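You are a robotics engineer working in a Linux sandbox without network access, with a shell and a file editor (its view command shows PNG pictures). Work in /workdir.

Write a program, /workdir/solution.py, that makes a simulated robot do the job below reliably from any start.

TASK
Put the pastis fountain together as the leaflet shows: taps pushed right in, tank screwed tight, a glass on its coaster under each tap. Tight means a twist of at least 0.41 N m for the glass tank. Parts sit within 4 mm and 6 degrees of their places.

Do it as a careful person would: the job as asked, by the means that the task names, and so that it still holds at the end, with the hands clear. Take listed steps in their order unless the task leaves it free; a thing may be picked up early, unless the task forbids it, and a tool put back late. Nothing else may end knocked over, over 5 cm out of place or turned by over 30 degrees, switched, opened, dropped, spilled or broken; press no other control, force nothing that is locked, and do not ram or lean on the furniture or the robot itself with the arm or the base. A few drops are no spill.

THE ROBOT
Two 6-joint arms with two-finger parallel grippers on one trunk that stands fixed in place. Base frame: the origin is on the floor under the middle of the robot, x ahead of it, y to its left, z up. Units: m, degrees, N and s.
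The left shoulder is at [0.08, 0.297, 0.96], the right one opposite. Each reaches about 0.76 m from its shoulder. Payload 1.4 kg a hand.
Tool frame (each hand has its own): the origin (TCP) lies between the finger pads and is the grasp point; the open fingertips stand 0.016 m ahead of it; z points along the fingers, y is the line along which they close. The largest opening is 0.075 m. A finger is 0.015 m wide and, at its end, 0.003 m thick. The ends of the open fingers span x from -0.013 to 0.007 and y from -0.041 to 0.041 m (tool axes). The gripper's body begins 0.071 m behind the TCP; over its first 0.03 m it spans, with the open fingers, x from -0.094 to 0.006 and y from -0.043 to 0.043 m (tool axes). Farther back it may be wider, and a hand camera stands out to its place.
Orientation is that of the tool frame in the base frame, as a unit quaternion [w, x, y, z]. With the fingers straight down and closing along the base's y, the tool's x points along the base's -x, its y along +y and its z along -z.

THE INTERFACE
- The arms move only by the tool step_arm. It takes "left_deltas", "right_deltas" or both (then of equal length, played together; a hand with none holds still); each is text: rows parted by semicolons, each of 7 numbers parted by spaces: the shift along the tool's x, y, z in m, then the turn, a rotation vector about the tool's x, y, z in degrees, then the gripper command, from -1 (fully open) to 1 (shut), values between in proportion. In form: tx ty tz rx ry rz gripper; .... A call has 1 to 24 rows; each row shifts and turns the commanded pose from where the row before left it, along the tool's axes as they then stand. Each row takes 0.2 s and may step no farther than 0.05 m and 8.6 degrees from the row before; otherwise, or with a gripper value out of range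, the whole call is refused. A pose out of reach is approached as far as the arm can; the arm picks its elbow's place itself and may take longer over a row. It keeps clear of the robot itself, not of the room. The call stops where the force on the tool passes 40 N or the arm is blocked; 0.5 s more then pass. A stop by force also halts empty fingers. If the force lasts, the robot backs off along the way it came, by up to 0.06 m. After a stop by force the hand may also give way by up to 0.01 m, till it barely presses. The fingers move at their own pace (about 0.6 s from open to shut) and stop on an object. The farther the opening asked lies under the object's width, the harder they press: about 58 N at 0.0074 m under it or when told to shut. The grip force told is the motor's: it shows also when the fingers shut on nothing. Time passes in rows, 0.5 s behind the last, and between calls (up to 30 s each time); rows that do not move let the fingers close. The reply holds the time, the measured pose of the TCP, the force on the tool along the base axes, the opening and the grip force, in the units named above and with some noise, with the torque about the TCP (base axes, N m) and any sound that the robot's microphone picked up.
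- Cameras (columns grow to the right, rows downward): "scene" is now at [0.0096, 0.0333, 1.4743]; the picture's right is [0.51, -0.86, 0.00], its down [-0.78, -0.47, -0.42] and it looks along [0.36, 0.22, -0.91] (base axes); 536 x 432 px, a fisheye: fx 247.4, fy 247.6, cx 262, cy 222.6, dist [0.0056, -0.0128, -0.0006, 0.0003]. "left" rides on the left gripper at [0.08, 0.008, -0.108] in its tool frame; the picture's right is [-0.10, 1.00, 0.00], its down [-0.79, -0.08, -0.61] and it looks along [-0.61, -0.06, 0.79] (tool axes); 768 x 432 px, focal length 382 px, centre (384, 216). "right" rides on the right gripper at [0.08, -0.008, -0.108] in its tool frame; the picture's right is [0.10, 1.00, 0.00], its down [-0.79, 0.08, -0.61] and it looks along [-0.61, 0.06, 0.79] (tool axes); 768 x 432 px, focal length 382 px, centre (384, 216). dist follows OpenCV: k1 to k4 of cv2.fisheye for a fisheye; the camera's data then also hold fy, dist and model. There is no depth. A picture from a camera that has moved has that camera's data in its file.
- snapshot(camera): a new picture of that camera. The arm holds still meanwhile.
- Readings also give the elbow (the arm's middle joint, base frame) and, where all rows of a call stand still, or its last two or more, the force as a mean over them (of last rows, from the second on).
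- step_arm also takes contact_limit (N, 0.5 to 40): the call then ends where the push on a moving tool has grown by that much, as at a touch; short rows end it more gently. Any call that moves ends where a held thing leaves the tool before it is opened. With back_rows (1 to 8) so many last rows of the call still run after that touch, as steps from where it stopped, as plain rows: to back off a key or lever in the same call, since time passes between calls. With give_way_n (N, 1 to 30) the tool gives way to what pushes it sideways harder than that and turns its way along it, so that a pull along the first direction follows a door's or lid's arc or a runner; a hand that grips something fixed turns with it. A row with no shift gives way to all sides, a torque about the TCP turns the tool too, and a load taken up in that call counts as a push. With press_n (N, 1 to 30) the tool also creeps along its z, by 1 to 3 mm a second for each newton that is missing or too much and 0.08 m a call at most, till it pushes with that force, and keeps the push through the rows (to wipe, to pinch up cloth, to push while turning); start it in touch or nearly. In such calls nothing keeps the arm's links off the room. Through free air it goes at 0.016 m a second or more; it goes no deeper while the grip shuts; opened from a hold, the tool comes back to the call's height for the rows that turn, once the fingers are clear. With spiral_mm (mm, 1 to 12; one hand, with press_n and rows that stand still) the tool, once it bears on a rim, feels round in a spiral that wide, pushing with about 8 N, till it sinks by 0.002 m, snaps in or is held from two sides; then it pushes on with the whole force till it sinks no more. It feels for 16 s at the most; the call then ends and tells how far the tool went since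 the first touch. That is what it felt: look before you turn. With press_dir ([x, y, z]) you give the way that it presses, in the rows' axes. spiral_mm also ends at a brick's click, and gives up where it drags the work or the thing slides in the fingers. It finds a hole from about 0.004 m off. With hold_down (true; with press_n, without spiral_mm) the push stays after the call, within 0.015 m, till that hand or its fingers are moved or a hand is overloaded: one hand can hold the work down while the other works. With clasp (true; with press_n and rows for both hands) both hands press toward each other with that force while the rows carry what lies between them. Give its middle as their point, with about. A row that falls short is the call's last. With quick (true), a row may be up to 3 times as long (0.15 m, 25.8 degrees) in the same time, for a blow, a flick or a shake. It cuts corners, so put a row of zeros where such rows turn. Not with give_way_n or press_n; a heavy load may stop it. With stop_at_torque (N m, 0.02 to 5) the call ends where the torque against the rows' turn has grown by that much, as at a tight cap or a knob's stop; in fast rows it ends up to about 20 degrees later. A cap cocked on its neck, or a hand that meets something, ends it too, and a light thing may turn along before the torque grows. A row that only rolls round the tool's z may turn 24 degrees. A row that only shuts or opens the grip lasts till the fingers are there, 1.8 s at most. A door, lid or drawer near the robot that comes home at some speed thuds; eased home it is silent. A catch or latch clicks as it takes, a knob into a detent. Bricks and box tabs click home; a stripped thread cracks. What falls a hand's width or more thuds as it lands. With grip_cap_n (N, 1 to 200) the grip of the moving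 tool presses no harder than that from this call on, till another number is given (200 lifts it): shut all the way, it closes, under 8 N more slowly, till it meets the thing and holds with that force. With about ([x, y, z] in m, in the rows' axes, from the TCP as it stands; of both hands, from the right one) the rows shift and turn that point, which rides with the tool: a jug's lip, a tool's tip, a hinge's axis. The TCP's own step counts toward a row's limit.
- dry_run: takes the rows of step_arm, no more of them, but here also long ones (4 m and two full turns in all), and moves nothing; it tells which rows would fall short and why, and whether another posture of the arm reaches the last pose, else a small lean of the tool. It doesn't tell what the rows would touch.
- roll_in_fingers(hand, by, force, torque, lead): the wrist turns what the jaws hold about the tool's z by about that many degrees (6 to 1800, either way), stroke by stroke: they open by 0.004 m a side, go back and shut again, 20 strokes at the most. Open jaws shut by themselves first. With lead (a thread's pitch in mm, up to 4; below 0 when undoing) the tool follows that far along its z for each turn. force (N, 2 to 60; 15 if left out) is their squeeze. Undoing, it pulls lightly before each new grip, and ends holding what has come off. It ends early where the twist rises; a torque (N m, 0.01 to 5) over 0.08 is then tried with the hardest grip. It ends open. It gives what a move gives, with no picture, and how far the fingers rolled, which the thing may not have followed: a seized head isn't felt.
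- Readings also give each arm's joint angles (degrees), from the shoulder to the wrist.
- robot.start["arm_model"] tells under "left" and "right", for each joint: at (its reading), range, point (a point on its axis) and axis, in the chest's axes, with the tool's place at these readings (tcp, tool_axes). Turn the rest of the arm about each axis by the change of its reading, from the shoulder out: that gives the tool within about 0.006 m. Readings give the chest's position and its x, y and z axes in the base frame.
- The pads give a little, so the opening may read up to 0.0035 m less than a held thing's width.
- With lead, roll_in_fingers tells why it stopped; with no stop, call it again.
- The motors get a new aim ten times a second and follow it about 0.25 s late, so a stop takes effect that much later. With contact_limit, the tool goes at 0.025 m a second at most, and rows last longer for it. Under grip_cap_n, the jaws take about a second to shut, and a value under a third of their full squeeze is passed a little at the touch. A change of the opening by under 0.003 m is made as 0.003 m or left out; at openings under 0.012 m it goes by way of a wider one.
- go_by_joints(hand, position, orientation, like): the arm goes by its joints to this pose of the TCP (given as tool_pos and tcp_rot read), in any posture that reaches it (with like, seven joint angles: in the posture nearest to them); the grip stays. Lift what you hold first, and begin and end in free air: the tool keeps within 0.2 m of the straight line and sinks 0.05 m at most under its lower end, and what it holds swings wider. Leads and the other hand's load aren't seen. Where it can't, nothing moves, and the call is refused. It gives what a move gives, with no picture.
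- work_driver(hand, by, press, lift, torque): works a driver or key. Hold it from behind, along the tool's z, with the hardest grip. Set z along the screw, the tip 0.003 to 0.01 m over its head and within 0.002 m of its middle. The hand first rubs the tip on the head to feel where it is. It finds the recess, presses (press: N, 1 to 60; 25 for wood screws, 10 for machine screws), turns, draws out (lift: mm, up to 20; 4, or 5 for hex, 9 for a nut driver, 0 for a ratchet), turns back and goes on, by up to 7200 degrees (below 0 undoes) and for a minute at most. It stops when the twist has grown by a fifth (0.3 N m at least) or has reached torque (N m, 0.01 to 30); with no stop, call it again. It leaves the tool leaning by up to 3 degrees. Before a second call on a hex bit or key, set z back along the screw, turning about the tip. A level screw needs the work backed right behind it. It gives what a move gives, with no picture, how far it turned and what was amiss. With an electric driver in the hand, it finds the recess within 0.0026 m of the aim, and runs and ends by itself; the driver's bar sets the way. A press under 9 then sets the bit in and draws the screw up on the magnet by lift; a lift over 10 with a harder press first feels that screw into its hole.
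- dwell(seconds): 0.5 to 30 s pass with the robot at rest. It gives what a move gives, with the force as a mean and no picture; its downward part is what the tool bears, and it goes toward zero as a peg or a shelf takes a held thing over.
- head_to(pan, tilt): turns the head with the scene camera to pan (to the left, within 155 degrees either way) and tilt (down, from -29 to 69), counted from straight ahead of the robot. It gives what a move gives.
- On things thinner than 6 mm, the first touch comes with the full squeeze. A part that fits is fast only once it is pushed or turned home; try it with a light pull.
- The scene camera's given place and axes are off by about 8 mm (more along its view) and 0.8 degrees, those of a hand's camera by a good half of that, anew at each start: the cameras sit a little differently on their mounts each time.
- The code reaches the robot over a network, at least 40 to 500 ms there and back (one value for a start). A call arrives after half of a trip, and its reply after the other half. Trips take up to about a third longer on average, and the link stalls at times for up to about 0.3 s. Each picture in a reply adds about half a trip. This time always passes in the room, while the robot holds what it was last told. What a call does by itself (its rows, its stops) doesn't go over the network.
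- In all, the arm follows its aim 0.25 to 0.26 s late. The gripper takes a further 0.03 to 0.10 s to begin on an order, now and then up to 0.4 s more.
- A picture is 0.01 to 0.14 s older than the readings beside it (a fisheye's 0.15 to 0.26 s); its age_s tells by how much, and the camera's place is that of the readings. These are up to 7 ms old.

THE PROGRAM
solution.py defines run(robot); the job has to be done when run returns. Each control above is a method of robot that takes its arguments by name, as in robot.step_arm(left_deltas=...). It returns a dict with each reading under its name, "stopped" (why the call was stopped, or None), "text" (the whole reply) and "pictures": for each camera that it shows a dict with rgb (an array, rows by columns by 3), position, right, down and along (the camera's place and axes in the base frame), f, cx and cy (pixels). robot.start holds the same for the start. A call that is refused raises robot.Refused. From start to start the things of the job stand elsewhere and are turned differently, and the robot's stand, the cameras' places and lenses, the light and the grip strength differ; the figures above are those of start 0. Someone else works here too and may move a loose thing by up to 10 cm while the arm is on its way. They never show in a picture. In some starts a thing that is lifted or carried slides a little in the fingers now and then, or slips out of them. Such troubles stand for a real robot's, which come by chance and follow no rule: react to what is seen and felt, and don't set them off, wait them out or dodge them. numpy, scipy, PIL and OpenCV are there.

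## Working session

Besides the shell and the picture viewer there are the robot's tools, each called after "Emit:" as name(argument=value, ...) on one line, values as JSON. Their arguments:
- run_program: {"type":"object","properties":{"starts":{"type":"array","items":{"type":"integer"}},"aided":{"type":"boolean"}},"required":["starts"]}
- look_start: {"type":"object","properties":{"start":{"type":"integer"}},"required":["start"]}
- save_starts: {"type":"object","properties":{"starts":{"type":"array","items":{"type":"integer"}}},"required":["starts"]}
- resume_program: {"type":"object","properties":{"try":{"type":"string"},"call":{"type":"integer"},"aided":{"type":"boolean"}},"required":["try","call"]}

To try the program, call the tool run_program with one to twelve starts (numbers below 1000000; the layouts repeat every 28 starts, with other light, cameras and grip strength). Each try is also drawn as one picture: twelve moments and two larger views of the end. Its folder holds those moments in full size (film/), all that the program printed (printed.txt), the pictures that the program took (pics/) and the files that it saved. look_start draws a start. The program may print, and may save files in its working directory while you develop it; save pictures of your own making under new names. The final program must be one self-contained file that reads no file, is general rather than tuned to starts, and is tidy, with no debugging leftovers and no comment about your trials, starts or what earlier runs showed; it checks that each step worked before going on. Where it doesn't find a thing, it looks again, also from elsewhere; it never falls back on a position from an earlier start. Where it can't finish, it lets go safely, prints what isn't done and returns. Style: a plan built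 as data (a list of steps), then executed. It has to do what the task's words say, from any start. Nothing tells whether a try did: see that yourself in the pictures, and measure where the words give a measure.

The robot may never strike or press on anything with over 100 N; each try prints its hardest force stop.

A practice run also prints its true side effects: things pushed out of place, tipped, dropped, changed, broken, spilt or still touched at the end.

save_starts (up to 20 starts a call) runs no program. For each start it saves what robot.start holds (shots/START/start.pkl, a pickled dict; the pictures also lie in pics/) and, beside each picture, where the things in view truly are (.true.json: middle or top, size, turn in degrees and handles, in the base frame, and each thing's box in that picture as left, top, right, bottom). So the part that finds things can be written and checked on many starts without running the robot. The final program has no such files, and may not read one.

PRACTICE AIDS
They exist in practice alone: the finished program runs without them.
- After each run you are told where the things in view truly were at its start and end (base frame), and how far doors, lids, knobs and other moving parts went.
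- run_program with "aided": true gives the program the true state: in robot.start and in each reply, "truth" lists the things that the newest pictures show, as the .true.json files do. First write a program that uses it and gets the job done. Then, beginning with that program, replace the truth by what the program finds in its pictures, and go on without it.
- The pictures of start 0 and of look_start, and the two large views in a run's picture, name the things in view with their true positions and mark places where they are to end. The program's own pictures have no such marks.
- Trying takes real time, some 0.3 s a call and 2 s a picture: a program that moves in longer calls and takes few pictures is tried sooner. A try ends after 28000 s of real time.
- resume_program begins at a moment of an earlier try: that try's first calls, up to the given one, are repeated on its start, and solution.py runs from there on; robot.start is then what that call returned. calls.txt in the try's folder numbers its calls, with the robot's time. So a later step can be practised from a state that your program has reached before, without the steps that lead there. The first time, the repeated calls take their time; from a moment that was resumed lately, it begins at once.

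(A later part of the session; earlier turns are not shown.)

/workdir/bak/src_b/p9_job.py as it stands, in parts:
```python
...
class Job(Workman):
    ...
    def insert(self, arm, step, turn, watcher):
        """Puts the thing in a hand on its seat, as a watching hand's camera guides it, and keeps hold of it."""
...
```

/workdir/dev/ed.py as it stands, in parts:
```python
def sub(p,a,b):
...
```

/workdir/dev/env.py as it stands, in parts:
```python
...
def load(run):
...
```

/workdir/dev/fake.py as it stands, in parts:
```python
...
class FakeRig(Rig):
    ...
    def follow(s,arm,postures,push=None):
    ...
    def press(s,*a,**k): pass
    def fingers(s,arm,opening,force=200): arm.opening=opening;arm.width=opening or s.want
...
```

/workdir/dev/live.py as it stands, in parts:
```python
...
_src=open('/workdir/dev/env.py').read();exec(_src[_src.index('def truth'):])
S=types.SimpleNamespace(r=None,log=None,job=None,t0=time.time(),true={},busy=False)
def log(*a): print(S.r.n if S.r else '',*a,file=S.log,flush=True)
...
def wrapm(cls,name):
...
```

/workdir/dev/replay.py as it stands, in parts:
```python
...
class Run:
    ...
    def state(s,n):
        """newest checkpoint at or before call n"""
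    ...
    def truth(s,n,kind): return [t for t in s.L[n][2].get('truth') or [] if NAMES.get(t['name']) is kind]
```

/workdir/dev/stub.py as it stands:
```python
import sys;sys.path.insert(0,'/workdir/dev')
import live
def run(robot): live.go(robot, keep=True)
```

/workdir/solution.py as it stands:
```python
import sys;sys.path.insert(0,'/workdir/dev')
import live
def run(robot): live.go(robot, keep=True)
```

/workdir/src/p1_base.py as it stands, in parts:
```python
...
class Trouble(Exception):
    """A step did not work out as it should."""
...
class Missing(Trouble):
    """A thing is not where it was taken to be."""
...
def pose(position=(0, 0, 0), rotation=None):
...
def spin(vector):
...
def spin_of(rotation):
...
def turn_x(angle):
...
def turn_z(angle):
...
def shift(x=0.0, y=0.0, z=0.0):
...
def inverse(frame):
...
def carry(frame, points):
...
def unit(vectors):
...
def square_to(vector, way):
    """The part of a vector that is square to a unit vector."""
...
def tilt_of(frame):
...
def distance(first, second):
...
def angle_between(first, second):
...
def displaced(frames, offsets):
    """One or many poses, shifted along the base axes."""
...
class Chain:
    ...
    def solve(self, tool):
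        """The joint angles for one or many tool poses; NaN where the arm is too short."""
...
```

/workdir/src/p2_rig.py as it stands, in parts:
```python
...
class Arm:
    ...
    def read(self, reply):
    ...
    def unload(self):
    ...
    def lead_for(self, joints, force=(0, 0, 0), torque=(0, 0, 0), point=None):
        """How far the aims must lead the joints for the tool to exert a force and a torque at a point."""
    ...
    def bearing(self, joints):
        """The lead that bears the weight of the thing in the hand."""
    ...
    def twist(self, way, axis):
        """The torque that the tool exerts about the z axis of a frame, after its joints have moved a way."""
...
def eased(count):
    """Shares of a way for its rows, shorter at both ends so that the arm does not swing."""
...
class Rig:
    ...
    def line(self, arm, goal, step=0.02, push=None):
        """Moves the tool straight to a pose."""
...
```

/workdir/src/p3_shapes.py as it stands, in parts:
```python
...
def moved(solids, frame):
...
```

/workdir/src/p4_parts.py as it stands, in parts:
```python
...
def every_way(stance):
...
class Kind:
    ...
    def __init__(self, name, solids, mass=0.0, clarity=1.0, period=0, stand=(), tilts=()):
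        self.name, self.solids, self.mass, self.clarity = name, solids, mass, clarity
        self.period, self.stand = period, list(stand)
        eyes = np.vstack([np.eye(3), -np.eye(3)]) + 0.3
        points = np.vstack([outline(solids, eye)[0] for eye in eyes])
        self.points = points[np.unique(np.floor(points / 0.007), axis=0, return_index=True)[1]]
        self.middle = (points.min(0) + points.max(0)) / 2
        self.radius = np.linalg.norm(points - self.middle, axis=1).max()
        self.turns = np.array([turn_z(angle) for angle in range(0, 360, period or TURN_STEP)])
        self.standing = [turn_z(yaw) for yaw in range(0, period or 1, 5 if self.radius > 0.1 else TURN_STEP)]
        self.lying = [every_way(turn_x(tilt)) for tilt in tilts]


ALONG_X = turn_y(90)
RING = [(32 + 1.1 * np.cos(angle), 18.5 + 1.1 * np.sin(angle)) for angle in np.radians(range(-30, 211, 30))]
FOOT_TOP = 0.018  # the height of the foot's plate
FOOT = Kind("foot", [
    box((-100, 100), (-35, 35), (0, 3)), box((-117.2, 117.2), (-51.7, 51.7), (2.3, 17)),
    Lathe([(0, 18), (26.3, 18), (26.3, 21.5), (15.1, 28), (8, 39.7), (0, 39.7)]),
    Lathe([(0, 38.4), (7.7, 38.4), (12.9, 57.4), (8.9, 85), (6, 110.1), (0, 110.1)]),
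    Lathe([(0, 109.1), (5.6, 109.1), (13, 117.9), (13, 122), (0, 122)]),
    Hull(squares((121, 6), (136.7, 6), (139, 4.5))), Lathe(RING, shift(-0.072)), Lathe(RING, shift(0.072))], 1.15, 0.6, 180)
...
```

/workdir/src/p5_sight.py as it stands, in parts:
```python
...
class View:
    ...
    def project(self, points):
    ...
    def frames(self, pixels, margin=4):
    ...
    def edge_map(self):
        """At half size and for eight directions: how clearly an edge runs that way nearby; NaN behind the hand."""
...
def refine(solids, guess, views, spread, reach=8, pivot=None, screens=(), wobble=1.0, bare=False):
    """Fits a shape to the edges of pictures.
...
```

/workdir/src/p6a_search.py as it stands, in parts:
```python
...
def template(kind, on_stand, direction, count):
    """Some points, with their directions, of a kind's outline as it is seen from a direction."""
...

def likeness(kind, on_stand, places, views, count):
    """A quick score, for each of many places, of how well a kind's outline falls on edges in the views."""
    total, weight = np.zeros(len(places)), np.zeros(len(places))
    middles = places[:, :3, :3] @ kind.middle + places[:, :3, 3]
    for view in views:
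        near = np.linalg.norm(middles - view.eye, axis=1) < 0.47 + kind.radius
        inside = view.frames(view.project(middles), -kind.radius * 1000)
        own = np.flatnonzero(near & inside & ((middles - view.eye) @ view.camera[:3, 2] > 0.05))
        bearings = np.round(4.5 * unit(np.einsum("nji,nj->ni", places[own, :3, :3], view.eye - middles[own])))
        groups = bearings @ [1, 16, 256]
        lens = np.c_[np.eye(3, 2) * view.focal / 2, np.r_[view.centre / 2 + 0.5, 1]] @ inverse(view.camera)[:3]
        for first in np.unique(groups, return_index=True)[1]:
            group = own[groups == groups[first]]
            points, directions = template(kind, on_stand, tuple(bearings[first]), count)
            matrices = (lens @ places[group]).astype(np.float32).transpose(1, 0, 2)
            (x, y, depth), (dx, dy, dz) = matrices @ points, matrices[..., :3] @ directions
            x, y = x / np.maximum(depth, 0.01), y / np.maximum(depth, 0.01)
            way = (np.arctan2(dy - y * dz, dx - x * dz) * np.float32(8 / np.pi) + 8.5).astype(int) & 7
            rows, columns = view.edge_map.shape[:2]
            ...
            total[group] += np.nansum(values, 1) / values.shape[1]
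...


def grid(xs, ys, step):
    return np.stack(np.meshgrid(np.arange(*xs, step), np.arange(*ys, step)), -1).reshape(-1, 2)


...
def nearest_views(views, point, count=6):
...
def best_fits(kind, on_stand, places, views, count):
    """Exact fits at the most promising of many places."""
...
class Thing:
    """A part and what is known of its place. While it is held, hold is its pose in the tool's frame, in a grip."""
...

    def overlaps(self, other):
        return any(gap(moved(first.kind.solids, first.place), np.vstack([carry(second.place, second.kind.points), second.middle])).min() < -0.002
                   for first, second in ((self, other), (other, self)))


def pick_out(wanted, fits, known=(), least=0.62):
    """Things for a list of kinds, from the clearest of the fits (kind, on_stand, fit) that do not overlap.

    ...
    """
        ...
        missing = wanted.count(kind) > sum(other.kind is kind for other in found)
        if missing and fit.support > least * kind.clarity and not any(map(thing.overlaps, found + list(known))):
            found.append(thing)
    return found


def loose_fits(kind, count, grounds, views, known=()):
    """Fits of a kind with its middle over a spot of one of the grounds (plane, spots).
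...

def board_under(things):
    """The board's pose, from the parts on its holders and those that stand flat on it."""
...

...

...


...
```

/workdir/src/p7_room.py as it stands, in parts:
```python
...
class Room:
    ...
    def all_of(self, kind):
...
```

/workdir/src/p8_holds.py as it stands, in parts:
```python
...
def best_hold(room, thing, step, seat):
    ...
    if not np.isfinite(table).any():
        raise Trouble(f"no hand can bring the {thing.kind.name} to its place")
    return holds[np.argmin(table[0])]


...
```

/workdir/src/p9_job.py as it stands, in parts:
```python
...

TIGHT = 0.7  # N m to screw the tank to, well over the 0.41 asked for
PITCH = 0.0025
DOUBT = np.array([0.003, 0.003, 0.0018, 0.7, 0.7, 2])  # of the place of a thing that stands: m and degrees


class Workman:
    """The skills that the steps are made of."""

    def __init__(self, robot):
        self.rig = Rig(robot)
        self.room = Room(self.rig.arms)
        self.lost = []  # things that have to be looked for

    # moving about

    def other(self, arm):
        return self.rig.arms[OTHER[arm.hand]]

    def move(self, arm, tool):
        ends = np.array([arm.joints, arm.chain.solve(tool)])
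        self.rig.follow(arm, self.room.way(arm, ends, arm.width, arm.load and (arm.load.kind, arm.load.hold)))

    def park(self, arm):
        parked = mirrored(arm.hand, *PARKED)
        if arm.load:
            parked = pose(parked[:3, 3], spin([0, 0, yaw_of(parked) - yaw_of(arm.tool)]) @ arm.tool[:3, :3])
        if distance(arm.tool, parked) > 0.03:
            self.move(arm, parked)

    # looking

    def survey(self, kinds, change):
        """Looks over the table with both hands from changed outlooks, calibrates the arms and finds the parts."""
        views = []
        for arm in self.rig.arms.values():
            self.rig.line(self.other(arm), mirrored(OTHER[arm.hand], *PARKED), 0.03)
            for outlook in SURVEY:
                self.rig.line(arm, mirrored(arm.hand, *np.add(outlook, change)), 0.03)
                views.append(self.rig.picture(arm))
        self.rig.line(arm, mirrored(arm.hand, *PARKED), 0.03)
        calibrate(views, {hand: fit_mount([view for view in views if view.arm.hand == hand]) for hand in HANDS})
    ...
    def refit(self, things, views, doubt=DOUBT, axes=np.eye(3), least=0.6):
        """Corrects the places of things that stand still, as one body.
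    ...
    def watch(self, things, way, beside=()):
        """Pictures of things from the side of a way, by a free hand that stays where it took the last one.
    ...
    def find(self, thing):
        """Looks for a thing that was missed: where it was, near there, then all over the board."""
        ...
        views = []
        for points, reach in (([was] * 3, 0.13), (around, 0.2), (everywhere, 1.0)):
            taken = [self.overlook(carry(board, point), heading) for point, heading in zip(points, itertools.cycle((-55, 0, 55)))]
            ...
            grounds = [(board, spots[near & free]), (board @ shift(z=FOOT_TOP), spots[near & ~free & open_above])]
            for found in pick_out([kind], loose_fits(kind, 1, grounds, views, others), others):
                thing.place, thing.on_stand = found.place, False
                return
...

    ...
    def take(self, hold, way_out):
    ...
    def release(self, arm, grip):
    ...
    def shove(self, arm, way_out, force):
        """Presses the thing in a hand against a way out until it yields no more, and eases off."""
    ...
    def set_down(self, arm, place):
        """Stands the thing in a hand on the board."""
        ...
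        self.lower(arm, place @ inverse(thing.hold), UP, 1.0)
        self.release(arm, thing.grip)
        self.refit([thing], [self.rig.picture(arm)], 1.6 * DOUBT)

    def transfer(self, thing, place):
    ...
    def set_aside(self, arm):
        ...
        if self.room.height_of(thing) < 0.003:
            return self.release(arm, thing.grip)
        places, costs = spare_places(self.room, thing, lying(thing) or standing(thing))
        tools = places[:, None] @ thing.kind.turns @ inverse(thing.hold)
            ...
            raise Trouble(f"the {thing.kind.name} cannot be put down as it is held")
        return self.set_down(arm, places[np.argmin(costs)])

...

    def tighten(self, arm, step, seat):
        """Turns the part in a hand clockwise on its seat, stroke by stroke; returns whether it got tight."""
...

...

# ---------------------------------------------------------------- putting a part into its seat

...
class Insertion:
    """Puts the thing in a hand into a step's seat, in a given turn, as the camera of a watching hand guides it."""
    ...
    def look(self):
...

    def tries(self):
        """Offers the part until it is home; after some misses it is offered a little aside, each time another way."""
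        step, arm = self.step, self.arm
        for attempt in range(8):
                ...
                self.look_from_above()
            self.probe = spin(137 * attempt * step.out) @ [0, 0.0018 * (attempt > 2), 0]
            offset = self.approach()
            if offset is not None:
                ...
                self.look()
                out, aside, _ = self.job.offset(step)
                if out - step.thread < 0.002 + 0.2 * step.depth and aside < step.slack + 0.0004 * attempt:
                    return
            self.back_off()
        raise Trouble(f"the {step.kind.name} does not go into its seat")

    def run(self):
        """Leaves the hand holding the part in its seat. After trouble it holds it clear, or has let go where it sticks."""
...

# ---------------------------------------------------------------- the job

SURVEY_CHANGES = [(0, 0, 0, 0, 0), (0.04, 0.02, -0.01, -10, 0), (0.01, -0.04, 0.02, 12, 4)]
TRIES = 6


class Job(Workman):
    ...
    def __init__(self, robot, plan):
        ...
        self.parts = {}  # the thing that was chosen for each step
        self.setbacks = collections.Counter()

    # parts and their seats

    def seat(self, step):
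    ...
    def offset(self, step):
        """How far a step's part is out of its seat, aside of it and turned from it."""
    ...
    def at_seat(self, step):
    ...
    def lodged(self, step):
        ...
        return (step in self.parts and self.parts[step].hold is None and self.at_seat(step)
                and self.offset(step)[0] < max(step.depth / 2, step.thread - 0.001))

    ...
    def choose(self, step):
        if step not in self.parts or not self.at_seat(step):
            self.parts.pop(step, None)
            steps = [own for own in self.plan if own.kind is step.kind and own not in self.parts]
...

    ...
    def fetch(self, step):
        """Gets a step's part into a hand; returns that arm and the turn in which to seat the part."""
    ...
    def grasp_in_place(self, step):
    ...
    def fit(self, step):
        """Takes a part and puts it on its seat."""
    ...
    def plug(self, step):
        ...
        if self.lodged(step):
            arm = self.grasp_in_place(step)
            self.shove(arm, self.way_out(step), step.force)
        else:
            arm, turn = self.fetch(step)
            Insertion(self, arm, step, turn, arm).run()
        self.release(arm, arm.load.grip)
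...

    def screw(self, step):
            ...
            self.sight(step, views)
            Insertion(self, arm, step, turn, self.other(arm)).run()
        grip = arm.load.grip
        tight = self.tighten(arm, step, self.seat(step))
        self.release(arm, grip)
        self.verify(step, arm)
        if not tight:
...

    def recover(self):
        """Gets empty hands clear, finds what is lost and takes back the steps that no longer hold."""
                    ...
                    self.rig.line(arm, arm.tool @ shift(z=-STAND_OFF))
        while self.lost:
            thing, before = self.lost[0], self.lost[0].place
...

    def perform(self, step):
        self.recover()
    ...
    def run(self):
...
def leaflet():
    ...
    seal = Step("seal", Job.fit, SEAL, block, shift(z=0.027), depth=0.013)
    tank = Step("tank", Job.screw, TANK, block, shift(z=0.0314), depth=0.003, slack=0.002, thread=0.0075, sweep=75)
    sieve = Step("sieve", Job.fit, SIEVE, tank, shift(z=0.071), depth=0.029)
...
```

```bash
cd /workdir; python3 dev/lg.py 032_start210 63 113 | cut -c1-420; python3 - <<'E'
import pickle,numpy as np
L=pickle.load(open('runs/032_start210/log.pkl','rb'))
for i in list(range(69,80)):
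    n,a,r=L[i][:3]
    if 'left_tool_pos' not in r: print(i,n);continue
    rows=np.array([[float(x) for x in w.split()] for w in a.get('left_deltas','0 0 0 0 0 0 0').split(';')])
    print(i,len(rows),np.round(rows.sum(0)[:3]*1000),np.round(rows.sum(0)[3:6]),[round(x,4) for x in r['left_tool_pos']],r['left_joint angles'],r['left_gripper_width'],r['left_force'],(r.get('stopped') or '')[:60])
E
sed -n 1,40p src/p1_base.py
```

```text
63 surveyed glass 3 | glass 4 | sieve 4 | foot 3 | seal 4 | block 5 | lid 4 | tap 4 | tank 5 | coaster 6 | tap 6 | coaster 5 | STEP foot clock 107 real 472 | take foot left grip 1 lean 34 [0.575 0.033 0.811] tilt 1
66 foot 0.76 n387 [1.8 -3.2 3.1] [0.1 0.0 -0.3]
69 settle 2 [0.1 0.6 1.1] [0 0.0 0.2]
70 shut w 11.9 55N
72 ?? truth fountain foot [0.567, 0.038, 0.812] 17.0 0 | held foot 0.71 n521 [0.3 -0.8 1.8] [-1.3 -1.3 -0.3]
73 !! stopped in row 6 (left hand): the arm was blocked; the commanded pose is now the measured one None | TROUBLE Stopped('the left arm was stopped in row 6 (left hand): the arm was blocked; the commanded pose is now the measured one') stand>transfer>set_down>move>follow>send | STEP foot clock 155 real 649
75 take foot left grip 0 lean 30 [0.527 0.060 0.781] tilt 9
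77 !! stopped in row 2 (left hand): the force on the tool passed its limit at 40 N (the readings are from after the stop); the commanded pose is now the measured one None | TROUBLE Stopped('the left arm was stopped in row 2 (left hand): the force on the tool passed its limit at 40 N (the readings are from after the stop); the commanded pose is now the measured one') stand>transfer>take>grasp>move>follow>send | STEP f
80 ?? truth fountain foot [0.561, 0.045, 0.811] 12.0 0 | foot 0.10 n371 [1.5 -2.2 1.7] [-2.0 -0.9 0.8] | TROUBLE Missing('the foot is not where it was') stand>transfer>take>grasp>refit | STEP foot clock 0 real 843 | find foot [0.527 0.060 0.781]
88 find foot 0.07 n2099 [-0.4 -6.6 1.6] [3.2 0.6 2.3] | find foot 0.15 n1901 [-7.6 3.0 -5.8] [0.8 -0.1 3.0] | find foot 0.60 n1988 [2.1 1.0 1.0] [0.2 0.0 -1.9] | find foot 0.60 n1987 [-12.8 1.1 1.3] [0.2 0.0 -1.9] | find foot 0.21 n1453 [-1.0 2.9 0.7] [-0.7 1.0 2.0] | find foot 0.21 n2018 [-4.1 3.7 0.9] [-0.1 -1.1 -2.0] | find foot 0.60 n1989 [2.0 -13.9 1.0] [0.1 0.0 -6.8] | found [0.558 0.047 0.813] tilt 1 [0.561, 0
92 foot 0.68 n381 [2.8 -1.4 0.7] [0.0 -0.2 0.1]
94 foot 0.70 n385 [0.9 0.3 -0.5] [0 -0.3 0.0]
96 foot 0.69 n395 [0.2 0.2 0.3] [0 -0.3 0.0]
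99 settle 2 [0.3 0.8 0.6] [0.2 -0.7 0.2]
100 shut w 11.9 55N
102 held foot 0.69 n461 [-0.6 -0.1 0.6] [0.1 0.1 -0.4]
104 held foot 0.69 n469 [0.0 0 -0.1] [0.3 -2.2 -0.1]
112 foot 0.69 n380 [2.4 1.6 -1.1] [0 -0.4 -0.1] | foot at [0.493 0.071] 9
113 STEP first coaster clock 315 real 1004 | take coaster left grip 0 lean 20 [0.384 -0.095 0.753] tilt 1
69 1 [-3. -0.  1.] [-0. -0.  0.] [0.5765, 0.0272, 0.8947] [23.9, 60.5, 0.0, 36.3, 55.5, 66.1, -43.6] 0.0322 [4.3, -0.8, 0.0] 
70 1 [0. 0. 0.] [0. 0. 0.] [0.5781, 0.0273, 0.8948] [24.0, 60.5, 0.0, 36.4, 55.1, 66.5, -43.7] 0.0119 [1.5, -0.9, -0.9] 
71 5 [-64.  20. -52.] [-4. -8.  4.] [0.5918, 0.0238, 0.9337] [23.8, 63.9, 0.0, 22.1, 61.8, 66.6, -44.5] 0.0119 [-5.4, 2.7, -12.1] 
72 snapshot
73 9 [ 32. -63. -41.] [7. 1. 5.] [0.5368, 0.0526, 0.856] [23.6, 58.9, 0.0, 45.4, 60.0, 66.3, -49.6] 0.0119 [-8.0, 4.5, -0.2] stopped in row 6 (left hand): the arm was blocked; the comma
74 1 [0. 0. 0.] [0. 0. 0.] [0.5545, 0.0498, 0.8706] [23.2, 58.8, 0.0, 42.9, 58.4, 66.7, -49.8] 0.0322 [5.3, -1.8, 0.5] 
75 4 [-18.  20. -60.] [-4. -3.  2.] [0.5689, 0.049, 0.9078] [22.8, 66.8, 0.0, 19.1, 72.1, 66.9, -50.0] 0.0318 [-3.5, 1.7, 0.1] 
76 1 [0. 0. 0.] [0. 0. 0.] [0.5572, 0.0542, 0.8868] [22.8, 65.3, 0.0, 26.1, 70.5, 66.9, -50.0] 0.0318 [-12.3, 5.3, -1.6] 
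77 16 [ 19. -47.  12.] [-35.   5. -83.] [0.5487, 0.058, 0.8654] [22.9, 66.5, 0.0, 28.1, 70.5, 67.8, -48.4] 0.0318 [8.8, -3.2, 0.4] stopped in row 2 (left hand): the force on the tool passed i
78 1 [0. 0. 0.] [0. 0. 0.] [0.5528, 0.0562, 0.8732] [22.9, 65.7, 0.0, 28.2, 69.7, 67.7, -48.4] 0.0318 [4.8, -1.9, 1.3] 
79 16 [ 11. -27. -45.] [-44.   2. -76.] [0.5197, 0.0334, 0.9141] [33.9, 51.6, 0.0, 46.4, 61.7, 111.9, 41.6] 0.0318 [3.5, -1.3, 0.6] 
"""Assembles the pastis fountain in the order of its leaflet."""
import collections
import contextlib
import copy
import functools
import itertools

import cv2
import numpy as np
from scipy import ndimage, optimize, sparse
from scipy.spatial import ConvexHull
from scipy.spatial.transform import Rotation

HANDS = ("left", "right")
SIDE = {"left": 1, "right": -1}
OTHER = {"left": "right", "right": "left"}
UP = np.array([0.0, 0.0, 1.0])


class Trouble(Exception):
    """A step did not work out as it should."""


class Stopped(Trouble):
    """A move was cut short by what it met."""


class Missing(Trouble):
    """A thing is not where it was taken to be."""

    def __init__(self, thing):
        super().__init__(f"the {thing.kind.name} is not where it was")
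        self.thing = thing


# ---------------------------------------------------------------- poses (4 x 4 matrices, metres and degrees)

def pose(position=(0, 0, 0), rotation=None):
    result = np.eye(4)
    result[:3, 3] = position
```

```bash
cd /workdir; cp -r src bak/src_e; cat dev/ed.py; sed -n 40,125p src/p1_base.py | grep -E "^def |\"\"\"" ; sed -n 1,140p src/p3_shapes.py | grep -E "^def |^class |\"\"\""
```

```text
def sub(p,a,b):
    import glob
    p=glob.glob(f'/workdir/src/p{p}_*.py')[0];s=open(p).read();assert s.count(a)==1,(p,a,s.count(a));open(p,'w').write(s.replace(a,b))
def spin(vector):
def spin_of(rotation):
def nudge(values):
    """The pose of three shifts and a rotation vector."""
def turn_x(angle):
def turn_y(angle):
def turn_z(angle):
def shift(x=0.0, y=0.0, z=0.0):
def inverse(frame):
def carry(frame, points):
def unit(vectors):
def square_to(vector, way):
    """The part of a vector that is square to a unit vector."""
def yaw_of(frame):
def tilt_of(frame):
def toppled(frames):
    """Whether a pose, or any of many, is nearer to lying than to standing."""
def distance(first, second):
def angle_between(first, second):
def displaced(frames, offsets):
    """One or many poses, shifted along the base axes."""
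def blend(first, second, share):
    """The pose a share of the way along the straight line between two poses."""
def along_lines(starts, ends):
    """Evenly spaced points on straight lines, with their directions and the line that each lies on."""
class Lathe:
    """A solid of revolution. Its closed profile of (radius, height) corners runs outward first, then upward."""
        """Points, directions and outward normals of the rims and silhouettes that face an eye."""
        """Whether the solid lies between each point and the eye."""
        """About how far points lie outside the solid, its hollows filled."""
class Hull:
    """A convex solid, from its corners."""
def rod(radius, low, high, frame=np.eye(4)):
def box(xs, ys, zs, frame=np.eye(4)):
def outline(solids, eye):
    """Points and directions of the edges of solids that an eye sees."""
def hidden(solids, points, eye):
def gap(solids, points):
def moved(solids, frame):
```

```bash
cd /workdir/dev; python3 - <<'E'
from ed import sub
s=open('/workdir/src/p6a_search.py').read()
a=s[s.index('def likeness'):s.index('def grid(')]
sub('6a',a,'''def edge_cells(kind, on_stand, places, view, count):
    """For each of many places, the cells of a view's edge map that some points of a kind's outline fall in."""
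    bearings = np.round(4.5 * unit(np.einsum("nji,nj->ni", places[:, :3, :3], view.eye - kind.middles(places))))
    groups = bearings @ [1, 16, 256]
    lens = np.c_[np.eye(3, 2) * view.focal / 2, np.r_[view.centre / 2 + 0.5, 1]] @ inverse(view.camera)[:3]
    rows, columns, ways = view.edge_map.shape
    cells = np.zeros((len(places), count), np.int32)
    for first in np.unique(groups, return_index=True)[1]:
        group = groups == groups[first]
        points, directions = template(kind, on_stand, tuple(bearings[first]), count)
        matrices = (lens @ places[group]).astype(np.float32).transpose(1, 0, 2)
        (x, y, depth), (dx, dy, dz) = matrices @ points, matrices[..., :3] @ directions
        x, y = x / np.maximum(depth, 0.01), y / np.maximum(depth, 0.01)
        way = (np.arctan2(dy - y * dz, dx - x * dz) * np.float32(ways / np.pi) + ways + 0.5).astype(int) % ways
        cells[group] = (y.clip(0, rows - 1).astype(int) * columns + x.clip(0, columns - 1).astype(int)) * ways + way
    return cells


def likeness(kind, on_stand, places, views, count):
    """A quick score, for each of many places, of how well a kind's outline falls on edges in the views."""
    total, weight, middles = np.zeros(len(places)), np.zeros(len(places)), kind.middles(places)
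    for view in views:
        near = np.linalg.norm(middles - view.eye, axis=1) < 0.47 + kind.radius
        inside = view.frames(view.project(middles), -kind.radius * 1000)
        own = near & inside & ((middles - view.eye) @ view.camera[:3, 2] > 0.05)
        values = view.edge_map.take(edge_cells(kind, on_stand, places[own], view, count)).astype(np.float32)
        total[own] += np.nansum(values, 1) / count
        weight[own] += np.isfinite(values).sum(1) / count
    return total / (weight + 0.5)


''')
sub('6a','''    middles = places[:, :3, :3] @ kind.middle + places[:, :3, 3]
    fits = []
''','''    middles, fits = kind.middles(places), []
''')
sub('6a','''def board_under(things):''','''def askew_places(kind, floor, middles, views):
    """The likeliest places of a kind, turned any way and not far over a floor, with its middle at one of some close points."""
    centre, stances = middles.mean(0), kind.stances()
    places = pose(centre) @ stances @ pose(-kind.middle)
    heights = (stances[:, 2, :3] @ (kind.points - kind.middle).T).min(1)[:, None] + middles[:, 2] - floor
    scores = np.where((-0.016 < heights) & (heights < 0.034), 0, -np.inf).astype(np.float32)
    for view in nearest_views(views, centre, 4):
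        strengths, (_, columns, ways) = np.nan_to_num(view.edge_map.astype(np.float32)), view.edge_map.shape
        moves = np.round((view.project(middles) - view.project(centre)) / 2).astype(int) @ [ways, columns * ways]
        for cells in edge_cells(kind, False, places, view, 24).T:
            scores += strengths.take(cells[:, None] + moves, mode="clip")
    best = np.argsort(-scores, None)[:min(3000, np.isfinite(scores).sum())]
    return displaced(places[best // len(middles)], middles[best % len(middles)] - centre)


def askew_fits(kind, board, spots, views, known):
    """Fits of a kind that leans on one of the known things or lies on it, with its middle about over one of the spots."""
    solids, fits = [solid for thing in known for solid in thing.solids], []
    middles = np.vstack([np.insert(spots, 2, height, axis=1) for height in np.arange(-0.005, kind.radius + 0.025, 0.005)])
    gaps = gap(solids, carry(board, middles))
    middles = middles[(-0.004 < gaps) & (gaps < kind.radius)]
    patches = np.floor(middles[:, :2] / 0.06) @ [1, 100]
    for patch in np.unique(patches):
        places = askew_places(kind, board[2, 3], carry(board, middles[patches == patch]), views)
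        fits += [(kind, False, fit) for fit in best_fits(kind, False, places, views, 2)]
    return fits


def board_under(things):''')
sub(4,'''        self.lying = [every_way(turn_x(tilt)) for tilt in tilts]
''','''        self.lying = [every_way(turn_x(tilt)) for tilt in tilts]

    def middles(self, places):
        return places[:, :3, :3] @ self.middle + places[:, :3, 3]

    def stances(self):
        """All the ways in which the part can be turned, in steps."""
        tilted = np.array([turn_z(yaw) @ turn_x(tilt) for tilt in range(0, 181, TURN_STEP)
                           for yaw in np.arange(0, 360, TURN_STEP / max(np.sin(np.radians(tilt)), 0.01))])
        return (tilted[:, None] @ self.turns).reshape(-1, 4, 4) if self.period else tilted
''')
E
cat > t38.py <<'E'
"""offline find on the views of a logged search: t38.py RUN call KIND"""
from replay import *
def case(name,n,kn,nv=3,reach=.13):
    R=Run(name);k=R.state(n);kind=globals()[kn]
    N=[c for c in sorted(R.F) if c>n][:nv];views=[R.view(c) for c in N]
    m=re.search(r'\n%d +find \w+ \[(.*)\]'%n,R.text);was=np.array([float(x) for x in m[1].split()])
    T=[t for c in N for t in R.truth(c,kind)]
    L=R.room.all_of(kind);lost=min(L,key=lambda t:max(-min(np.linalg.norm(t.middle-x['centre']) for x in T),-.05)+.01*np.linalg.norm(t.middle-was)) if len(L)>1 else L[0]
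    others=[t for t in R.room.things if t is not lost];board=R.room.board
    spots=grid((-.25,.22),(-.55,.55),.005);near=np.linalg.norm(spots-carry(inverse(board),was)[:2],axis=1)<reach
    t0=time.time();fits=askew_fits(kind,board,spots[near],views,others)
    print(name,kn,'time %.0f'%(time.time()-t0),len(fits),'truth',{(tuple(t['centre']),t['tilt']) for t in T})
    fits.sort(key=lambda f:-f[2].support)
    for _,_,f in fits[:5]:
        th=Thing(kind,f.place);g=refine(kind.solids,f.place,nearest_views(views,th.middle),[.002]*3+[4]*3,6,pose(th.middle),[s for o in others for s in o.solids if np.linalg.norm(o.middle-th.middle)<.2],wobble=.6)
        print('   %.2f %.2f n%d/%d'%(f.support/kind.clarity,g.support/kind.clarity,g.points,f.points),np.round(th.middle*1000),'tilt %.0f'%tilt_of(f.place),'overlap' if any(map(th.overlaps,others)) else '')
    return R,views,fits
if __name__=='__main__':
    for a in sys.argv[1:]:
        w=a.split(':');case(w[0],int(w[1]),w[2],*map(eval,w[3:]))
E
OMP_NUM_THREADS=1 python3 t38.py 032_220:215:TAP 032_213:124:GLASS
```

```text
032_220 TAP time 9 27 truth {((0.469, -0.109, 0.766), 94), ((0.395, -0.106, 0.771), 0)}
   0.99 1.07 n362/468 [ 394. -107.  772.] tilt 0 overlap
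   0.96 0.95 n441/456 [ 467. -110.  766.] tilt 94 
   0.91 0.93 n443/455 [ 467. -110.  766.] tilt 94 
   0.72 0.75 n420/450 [ 474. -118.  756.] tilt 93 overlap
   0.39 0.32 n222/461 [ 402. -125.  752.] tilt 11 overlap
032_213 GLASS time 10 33 truth {((0.57, 0.136, 0.798), 66), ((0.515, 0.301, 0.779), 0)}
   1.16 1.22 n790/849 [567. 137. 800.] tilt 66 overlap
   0.96 1.03 n799/861 [567. 138. 801.] tilt 62 overlap
   0.72 0.73 n629/649 [635.  32. 769.] tilt 35 
   0.68 0.73 n574/620 [642.  64. 772.] tilt 36 overlap
   0.68 0.74 n545/613 [645.  80. 770.] tilt 36 overlap
```

```bash
cd /workdir; python3 - <<'E'
import glob,re
C=dict(foot=.6,coaster=.75,glass=.36,block=.52,tap=.48,seal=.68,tank=.57,sieve=.62,lid=.62)
o=[]
for f in sorted(glob.glob('runs/02[7-9]*/log.txt')+glob.glob('runs/03*/log.txt')):
    best=0
    for l in open(f):
        m=re.match(r'\d+ +find (\w+) (\d\.\d+) n',l)
        if m: k=m[1];best=max(best,float(m[2]))
        if re.match(r'\d+ +find \w+ \[',l): best=0
        if ' found [' in l: o.append('%s %.2f%s'%(k,best/C[k],' FALSE' if 'None' in l else ''))
print(sorted(o))
E
```

```text
['block 0.94', 'block 1.25', 'coaster 0.88', 'coaster 0.91', 'coaster 1.05', 'foot 0.83', 'foot 0.83', 'foot 0.95', 'foot 1.00', 'foot 1.03', 'glass 0.69 FALSE', 'glass 0.75', 'glass 0.97', 'glass 1.14', 'glass 1.28', 'lid 0.81', 'lid 0.95', 'lid 1.00', 'lid 1.23', 'tank 0.82', 'tank 0.82', 'tank 0.91', 'tank 0.93', 'tank 0.95', 'tank 0.96', 'tank 0.96', 'tap 0.94 FALSE']
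```

```bash
cd /workdir/dev; python3 - <<'E'
from ed import sub
sub('6a','''    def overlaps(self, other):
        return any(gap(moved(first.kind.solids, first.place), np.vstack([carry(second.place, second.kind.points), second.middle])).min() < -0.002
                   for first, second in ((self, other), (other, self)))
''','''    def depth_of(self, other):
        """How deep another thing reaches into this one."""
        points = carry(inverse(self.place) @ other.place, np.vstack([other.kind.points, other.kind.middle]))
        return -gap(self.kind.solids, points).min()

    def overlaps(self, other, depth):
        same = other.kind is self.kind and np.linalg.norm(other.middle - self.middle) < 0.015
        return same or max(self.depth_of(other), other.depth_of(self)) > depth
''')
sub('6a','''        if missing and fit.support > least * kind.clarity and not any(map(thing.overlaps, found + list(known))):
            found.append(thing)
''','''        clashes = (thing.overlaps(other, 0.002 if other in found else 0.005) for other in [*found, *known])
        if missing and fit.support > least * kind.clarity and not any(clashes):
            found.append(thing)
''')
sub(1,'''    def __init__(self, thing):
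        super().__init__(f"the {thing.kind.name} is not where it was")''','''    def __init__(self, thing, how="is not where it was"):
        super().__init__(f"the {thing.kind.name} {how}")''')
sub(1,'''"""A thing is not where it was taken to be."""''','''"""A thing is not where it was taken to be, or may not be, and has to be looked for."""''')
sub(8,'''        raise Trouble(f"no hand can bring the {thing.kind.name} to its place")''','''        raise Missing(thing, "cannot be brought to its place by either hand")''')
sub(9,'''        for points, reach in (([was] * 3, 0.13), (around, 0.2), (everywhere, 1.0)):''','''        for points, reach, least in (([was] * 3, 0.13, 0.75), (around, 0.2, 0.75), (everywhere, 1.0, 0.62)):''')
sub(9,'''            for found in pick_out([kind], loose_fits(kind, 1, grounds, views, others), others):
''','''            fits = loose_fits(kind, 1, grounds, views, others)
            if kind is not FOOT and not pick_out([kind], fits, others, 0.9):
                fits += askew_fits(kind, board, spots[near], views, others)
            for found in pick_out([kind], fits, others, least):
''')
sub(9,'''            return self.release(arm, thing.grip)
''','''            self.release(arm, thing.grip)
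            raise Missing(thing, "had to be let go")
''')
sub(9,'''        return self.set_down(arm, places[np.argmin(costs)])''','''        self.set_down(arm, places[np.argmin(costs)])''')
s=open('/workdir/src/p9_job.py').read()
a=s[s.index('    def tighten(self'):s.index('# ---------------------------------------------------------------- putting a part')]
sub(9,a,'\n')
sub(9,'''TIGHT = 0.7  # N m to screw the tank to, well over the 0.41 asked for
PITCH = 0.0025
''','')
sub(9,'''            self.probe = spin(137 * attempt * step.out) @ [0, 0.0018 * (attempt > 2), 0]
''','''            self.probe = self.probe_for(attempt)
''')
sub(9,'''                out, aside, _ = self.job.offset(step)
                if out - step.thread < 0.002 + 0.2 * step.depth and aside < step.slack + 0.0004 * attempt:
                    return
''','''                if self.is_home(attempt):
                    return
''')
sub(9,'''    def tries(self):
        """Offers the part until it is home; after some misses it is offered a little aside, each time another way."""
''','''    def probe_for(self, attempt):
        """After some misses the part is offered a little aside, each time another way."""
        return spin(137 * attempt * self.step.out) @ [0, 0.0018 * (attempt > 2), 0]

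    def is_home(self, attempt):
        step, (out, aside, _) = self.step, self.job.offset(self.step)
        return out - step.thread < 0.002 + 0.2 * step.depth and aside < step.slack + 0.0004 * attempt

    def tries(self):
        """Offers the part until it is home."""
''')
sub(9,'''            raise


# ---------------------------------------------------------------- the job
''','''            raise


TIGHT = 0.7  # N m to screw the tank to, well over the 0.41 asked for
PITCH = 0.0025


class Screwing:
    """Turns the part in a hand clockwise on its seat, stroke by stroke."""

    def __init__(self, rig, arm, step, seat):
        self.rig, self.arm, self.step, self.seat = rig, arm, step, seat
        self.thing, self.grip, self.first = arm.load, arm.load.grip, arm.tool
        self.axis = pose(carry(arm.tool, self.grip.pad[:3, 3]), seat[:3, :3])
        self.thread = max((inverse(seat) @ arm.load.place)[2, 3], 0)
        self.turned, self.angle, self.twist = 0, 0, 0  # degrees in all and in this stroke; N m

    def posture(self, angle):
        sunk = min(self.turned * PITCH / 360, self.thread)
        return self.arm.chain.solve(self.axis @ shift(z=-sunk) @ turn_z(-angle) @ inverse(self.axis) @ self.first)

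    def stroke(self):
        """Turns on in short moves, feeling the twist after each, to the end of the sweep or until it is tight."""
        arm = self.arm
        for _ in range(self.step.sweep):
            snug = self.twist > 0.25
            if snug:
                self.rig.fingers(arm, 0)
            turns = (2,) if snug else (4, 8, 12) if self.turned > 600 else (6, 12, 18)
            way, before = [self.posture(self.angle + turn) for turn in turns], arm.joints
            push = arm.lead_for(way[-1], -self.step.force * UP, -self.twist * snug * UP, self.axis[:3, 3])
            self.rig.follow(arm, way, push - arm.bearing(way[-1]))
            self.twist = -arm.twist(way[-1] - before, self.axis)
            gained = -spin_of(arm.tool @ inverse(self.first))[2] - self.angle
            self.angle, self.turned = self.angle + gained, self.turned + gained
            if self.twist >= TIGHT or self.angle > self.step.sweep - 10:
                return self.rig.press(arm)
        raise Trouble(f"the {self.thing.kind.name} cannot be turned")

    def regrip(self):
        """Lets go, turns the hand back and grips again."""
        arm = self.arm
        self.rig.fingers(arm, self.grip.width + 0.012)
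        self.rig.follow(arm, [self.posture(self.angle * (1 - share)) for share in eased(14)])
        self.rig.fingers(arm, 0, self.grip.force)
        self.angle = 0
        if abs(arm.width - self.grip.width) > 0.005:
            raise Missing(self.thing)

    def tighten(self):
        """Returns whether the part got tight within two turns more than its thread has."""
        self.arm.unload()
        while self.twist < TIGHT and self.turned < 360 * (self.step.thread / PITCH + 2):
            self.thing.place = self.seat @ shift(z=max(self.thread - self.turned * PITCH / 360, 0))
            if self.angle:
                self.regrip()
            self.stroke()
        self.thing.place = self.seat @ shift(z=self.thread * (self.twist < TIGHT))
        return self.twist >= TIGHT


class Threading(Insertion):
    """An insertion that is home when, after a first stroke of screwing, the thread holds against a light pull."""

    screwing = None

    def probe_for(self, attempt):
        """The watching camera tells distance least well, so after a miss the part is offered nearer to it or farther."""
        toward = carry(inverse(self.job.seat(self.step)), self.watcher.view.eye)
        return unit(square_to(toward, self.step.out)) * (0, 0.002, -0.002, 0.001)[attempt % 4]

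    def is_home(self, attempt):
        if not super().is_home(attempt):
            return False
        arm, step = self.arm, self.step
        self.screwing = Screwing(self.rig, arm, step, self.job.seat(step))
        self.screwing.stroke()
        self.rig.line(arm, displaced(arm.tool, 0.009 * UP), 0.005, push=0)
        self.look()
        if self.job.offset(step)[0] > step.thread + 0.0025:
            return False
        self.job.shove(arm, UP, step.force)
        self.look()
        return True


# ---------------------------------------------------------------- the job
''')
sub(9,'''            arm = self.grasp_in_place(step)
        else:
            arm, turn = self.fetch(step)
            seated''','''            arm = self.grasp_in_place(step)
            screwing = Screwing(self.rig, arm, step, self.seat(step))
        else:
            arm, turn = self.fetch(step)
            seated''')
sub(9,'''            Insertion(self, arm, step, turn, self.other(arm)).run()
        grip = arm.load.grip
        tight = self.tighten(arm, step, self.seat(step))
        self.release(arm, grip)
''','''            threading = Threading(self, arm, step, turn, self.other(arm))
            threading.run()
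            screwing = threading.screwing
        tight = screwing.tighten()
        self.release(arm, screwing.grip)
''')
sub(9,'''depth=0.003, slack=0.002, thread''','''depth=0.003, slack=0.004, thread''')
sub(9,'''        if step not in self.parts or not self.at_seat(step):
''','''        if step not in self.parts or distance(self.parts[step].place, self.seat(step)) > 0.08:
''')
sub(9,'''        self.setbacks = collections.Counter()
''','''        self.setbacks = collections.Counter()
        self.shaken = []  # fitted parts that a falling thing may have knocked off
''')
s=open('/workdir/src/p9_job.py').read()
a=s[s.index('        while self.lost:'):s.index('    def perform(self')]
sub(9,a,'''        while self.lost or self.shaken:
            if self.lost:
                self.regain(self.lost[0])
            else:
                thing = self.shaken.pop()
                self.refit([thing], self.watch([thing], UP), least=0.48)
            self.done = [step for step in self.done if not step.base or self.at_seat(step) and self.offset(step)[2] < 10]

''')
sub(9,'''    def recover(self):''','''    def regain(self, thing):
        """Finds a lost thing. If it has moved, the parts on it are lost too, and if it is heavy it may have hit others."""
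        before, riders = thing.place, self.riders(thing)
        self.lost += [self.parts[step] for step in riders if self.parts[step] not in self.lost]
        self.find(thing)
        if thing.kind.period:
            thing.place = min(thing.place @ thing.kind.turns, key=lambda own: angle_between(own, before))
        self.lost.remove(thing)
        stayed = distance(thing.place, before) < 0.008
        for step in riders:
            self.parts[step].place = self.seat(step)
            if stayed:
                self.lost.remove(self.parts[step])
        if thing.kind is FOOT and not riders:
            self.done = []
        elif not stayed and thing.kind.mass >= GLASS.mass:
            self.shaken = [self.parts[step] for step in self.done[1:] if not self.riders(self.parts[step])]

    def recover(self):''')
E
grep -n "tighten\|Job,'" live.py | head -20
```

```text
23:@wrapm(Job,'refit')
28:@wrapm(Job,'refit_load')
33:@wrapm(Job,'offset')
71:@wrapm(Job,'tighten')
76:@wrapm(Job,'take')
87:@wrapm(Job,'check')
90:@wrapm(Job,'survey')
104:@wrapm(Job,'perform')
113:@wrapm(Job,'find')
```

```bash
cd /workdir/dev; python3 - <<'E'
from ed import sub
sub(9,'''            self.shaken = [self.parts[step] for step in self.done[1:] if not self.riders(self.parts[step])]''',
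'''            self.shaken = [own for own in map(self.parts.get, self.done[1:]) if own is not thing and not self.riders(own)]''')
sub(9,'''                and self.offset(step)[0] < max(step.depth / 2, step.thread - 0.001))''','''                and self.offset(step)[0] < step.thread + max(step.depth / 2, 0.003))''')
s=open('live.py').read()
s=s.replace("""@wrapm(Job,'tighten')
def _(old,s,*a):
    S.tw=[];S.quiet=1
    try: return old(s,*a)
    finally: S.quiet=0;log('   twist',len(S.tw),' '.join('%.0f'%(100*t) for t in S.tw))""","""@wrapm(Screwing,'tighten')
def _(old,s,*a):
    S.quiet=1
    try: return old(s,*a)
    finally: S.quiet=0;log('   twist',len(S.tw),' '.join('%.0f'%(100*t) for t in S.tw));S.tw=[]
@wrapm(Threading,'is_home')
def _(old,s,*a):
    o=old(s,*a);log('  NOTE thread',o);return o""").replace("true={},busy=False","true={},busy=False,tw=[]")
open('live.py','w').write(s)
E
cd ..; cp dev/stub.py solution.py; python3 -c "import sys;sys.path.insert(0,'dev');import live"; grep -n "STEP tank" runs/032_start{210,166,208,214}/log.txt | cut -c1-80; sed -n 505,512p runs/032_start210/calls.txt; head -3 runs/032_start210/calls.txt
```

```text
runs/032_start210/log.txt:461:467 STEP tank clock 805 real 2073
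runs/032_start210/log.txt:544:772 STEP tank clock 0 real 2880
runs/032_start210/log.txt:556:783 STEP tank clock 0 real 2917
runs/032_start166/log.txt:312:328 STEP tank clock 518 real 1445
runs/032_start208/log.txt:347:363 STEP tank clock 493 real 1336
runs/032_start214/log.txt:349:362 STEP tank clock 551 real 1513
505 864.2 s snapshot
506 866.3 s step_arm
507 866.5 s snapshot
508 868.7 s step_arm
509 868.9 s snapshot
510 870.6 s step_arm
511 872.0 s step_arm
512 873.3 s step_arm
1 2.9 s step_arm
2 5.9 s step_arm
3 6.1 s snapshot
```

```bash
cd /workdir; sed -n 466,468p runs/032_start210/calls.txt
```

```text
466 803.8 s snapshot
467 805.4 s dwell
468 806.7 s step_arm
```

Emit:
resume_program(try="032_start210", call=467, aided=true)

```text
start 210: the program ran to its end; ended at 1186 s after 240 calls; force stops 1, the hardest at 40 N; side effects: none; picture: runs/033_start210/film.png
truly, at the start (base frame, m): fountain foot middle [0.578, 0.033, 0.811], turned 18.0 degrees; blue coaster middle [0.419, 0.188, 0.749], turned 151.0 degrees; blue coaster middle [0.389, -0.095, 0.749], turned 52.0 degrees; pastis glass middle [0.536, 0.248, 0.779], turned -90.0 degrees; pastis glass middle [0.506, -0.133, 0.779], turned -44.0 degrees; tap block middle [0.436, 0.36, 0.762], turned -148.0 degrees; little tap middle [0.433, -0.218, 0.771], turned -90.0 degrees; little tap middle [0.513, -0.219, 0.771], turned -90.0 degrees; rubber seal middle [0.437, 0.427, 0.754], turned -90.0 degrees; ice sieve middle [0.468, -0.346, 0.763], turned -16.0 degrees; fountain lid middle [0.584, -0.237, 0.763], turned -66.0 degrees; glass tank middle [0.542, 0.376, 0.792], turned -90.0 degrees; yellow parts board middle [0.55, 0.066, 0.749], turned -90.0 degrees
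truly, at the end (base frame, m): fountain foot middle [0.494, 0.072, 0.811], turned 9.0 degrees; blue coaster middle [0.423, 0.06, 0.767], turned 146.0 degrees; blue coaster middle [0.564, 0.083, 0.767], turned 78.0 degrees; pastis glass middle [0.564, 0.084, 0.801], turned -95.0 degrees; pastis glass middle [0.424, 0.061, 0.801], turned -34.0 degrees; tap block middle [0.494, 0.072, 0.884], turned -174.0 degrees; little tap middle [0.538, 0.077, 0.88], turned 7.0 degrees; little tap middle [0.451, 0.068, 0.88], turned -174.0 degrees; rubber seal middle [0.494, 0.073, 0.893], turned -151.0 degrees; ice sieve middle [0.493, 0.071, 0.987], turned 22.0 degrees; fountain lid middle [0.493, 0.071, 1.023], turned -62.0 degrees; glass tank middle [0.494, 0.072, 0.946], turned 70.0 degrees
The fountain is assembled.
done: ['lid'] [] calls 707 real 1781 cpu 31 mem 360
```

```bash
cd /workdir; python3 dev/lg.py 033_start210 467 660 | cut -c1-420 | tail -42
```

```text
467 STEP tank clock 805 real 1052 | take tank left grip 0 lean 30 [0.537 0.376 0.792] tilt 1
470 tank 0.60 n503 [0.7 1.6 2.3] [0.4 -0.1 -0.1]
472 tank 0.60 n496 [0 0.3 -0.1] [0.5 -0.2 -0.1]
477 settle 4 [1.2 -1.9 0.7] [-0.6 0.5 -0.0]
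478 shut w 56.3 28N
480 held tank 0.55 n512 [0 0.1 -0.0] [0.9 -0.4 -0.2]
485 block 0.65 n257 [2.1 2.8 -0.4] [0.1 -0.4 -1.3]
487 held tank 0.47 n319 [1.3 -1.5 -0.8] [1.7 -0.5 0.0] | block 0.69 n172 [0.0 0 0.2] [0.2 -0.2 0.4]
488 stray [-0.6 4.7 0.0]
489 held tank 0.45 n448 [-0.9 -0.9 -1.9] [-0.5 0.7 -0.0] | block 0.68 n172 [0.0 0 0.0] [0.2 -0.4 0.1] | out 14.0 aside 3.9 turn 0.8 true [-1.8 6.2 13.6] tilt 1/0
490 stray [2.1 -0.4 -0.0]
491 held tank 0.42 n415 [1.2 1.2 0.9] [-0.2 -0.3 0.0] | block 0.71 n172 [0.1 0 -0.1] [0.2 -0.2 0.0] | out 15.8 aside 3.7 turn 0.8 true [4.2 4.2 15.6] tilt 1/0
492 stray [-2.4 1.2 0.0]
493 held tank 0.44 n448 [0.4 0.5 0.5] [-0.4 0.2 0.0] | block 0.72 n172 [0 0 0.1] [0.1 -0.2 -0.1] | out 11.3 aside 2.5 turn 0.4 true [-0.8 4.2 11.6] tilt 0/0
494 stray [3.3 -2.0 -0.0]
495 held tank 0.42 n445 [-0.4 -0.2 -0.2] [0 0.0 -0.0] | block 0.71 n173 [-0.1 0.0 -0.0] [0.2 -0.3 -0.1] | out 11.3 aside 3.7 turn 0.5 true [3.2 1.2 11.6] tilt 1/0
496 stray [-2.1 1.2 0.0]
497 held tank 0.45 n447 [-0.2 -0.2 -0.1] [0.1 -0.4 -0.0] | block 0.71 n165 [0 0.0 -0.1] [0.2 -0.3 0.0] | out 9.1 aside 2.0 turn 1.1 true [-1.8 4.2 9.6] tilt 1/0 | approach 5 [0.9 -2.9 -0.0]
502 held tank 0.46 n449 [-0.4 -1.5 1.0] [-0.1 0.2 -0.0] | block 0.71 n153 [0.1 0 -0.1] [0.1 -0.4 0.0] | out 8.5 aside 4.6 turn 0.7 true [-3.8 5.2 8.6] tilt 1/0 | NOTE thread False
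504 held tank 0.46 n350 [-0.7 -1.1 0.2] [1.0 -0.3 -0.0] | block 0.69 n172 [-0.1 0.1 -0.0] [0.2 -0.3 0.1]
505 stray [1.5 3.7 -0.0]
506 held tank 0.47 n355 [0.0 0.9 -0.1] [-0.1 0.0 -0.0] | block 0.70 n173 [-0.2 0.1 -0.0] [0.3 -0.3 -0.1] | out 28.6 aside 2.8 turn 1.2 true [0.2 5.2 28.6] tilt 1/0
507 stray [1.1 -0.3 -0.0]
508 held tank 0.41 n386 [0.9 1.9 -0.6] [-0.1 0.0 0.0] | block 0.70 n172 [0.0 0 -0.1] [0.1 -0.3 -0.1] | out 20.9 aside 1.2 turn 1.0 true [1.2 2.2 20.6] tilt 1/0
509 stray [-2.9 3.2 0.0]
510 held tank 0.46 n448 [0.2 0.8 0.2] [-0.9 0.3 0.0] | block 0.72 n155 [-0.1 0.0 0.1] [0.2 -0.3 0.1] | out 8.6 aside 4.1 turn 0.6 true [-2.8 4.2 8.6] tilt 1/0 | approach 3 [0.1 -3.3 -0.0]
514 held tank 0.45 n450 [-0.1 -0.7 -0.3] [-0.6 0.4 -0.0] | block 0.68 n153 [0.0 0 -0.0] [-0.1 -0.8 0.3] | out 8.0 aside 2.9 turn 0.3 true [0.2 1.2 8.6] tilt 1/1
521 held tank 0.43 n453 [1.4 0.2 -0.7] [-0.4 0.2 0.0] | block 0.67 n155 [-0.5 0.2 0.0] [-0.2 -0.5 -2.5] | out 7.4 aside 2.8 turn 0.1 true [0.2 1.2 7.6] tilt 1/1
524 held tank 0.44 n451 [0.1 -0.3 0.7] [0.1 0.0 -0.0] | block 0.68 n154 [0.1 -0.1 -0.0] [-0.2 -0.5 -0.1] | NOTE thread True
642 twist 66 7 1 13 8 -1 4 5 7 5 7 6 13 19 7 9 16 10 4 7 13 7 5 5 3 10 10 8 11 10 7 8 12 9 15 12 17 11 12 8 10 11 8 8 3 13 7 9 6 9 11 6 8 12 6 3 7 10 14 5 9 10 29 44 49 62 74
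647 check left | out 0 aside 0.4 turn 0.4 true [0.2 0.2 0.6] tilt 0/0 | tank 0.54 n625 [-2.9 -0.8 -1.1] [-0.5 -0.6 1.1] | block 0.62 n170 [0.0 -0.1 -0.1] [-0.2 -0.4 0.0] | tank 0.51 n456 [0 0.1 0.2] [-0.4 -0.5 0.0] | out 0.2 aside 0.2 turn 0.1 true [0.2 0.2 0.6] tilt 0/0
648 STEP sieve clock 1096 real 1600 | take sieve right grip 0 lean 45 [0.465 -0.345 0.765] tilt 1
652 sieve 0.57 n361 [3.8 0.3 -1.3] [0.1 -0.4 -0.0]
653 settle 0 [0.3 -0.4 -0.4] [0.1 0.0 -0.2]
654 shut w 56.0 16N
656 held sieve 0.53 n327 [0.6 0 -0.1] [0.2 0.7 -0.0]
658 held sieve 0.52 n331 [-0.5 -0.4 0.2] [0.0 -0.1 0.0] | tank 0.66 n104 [-1.0 -3.0 3.0] [-0.2 0.3 0.0]
659 stray [-0.2 -0.1 0.0]
660 held sieve 0.54 n332 [0.4 0.4 -0.2] [0.1 -0.1 -0.1] | tank 0.56 n141 [1.4 -1.2 0.9] [0.5 0.5 -0.1] | out 37.4 aside 2.6 turn 0.9 true [-2.9 0.7 38.5] tilt 1/0
```

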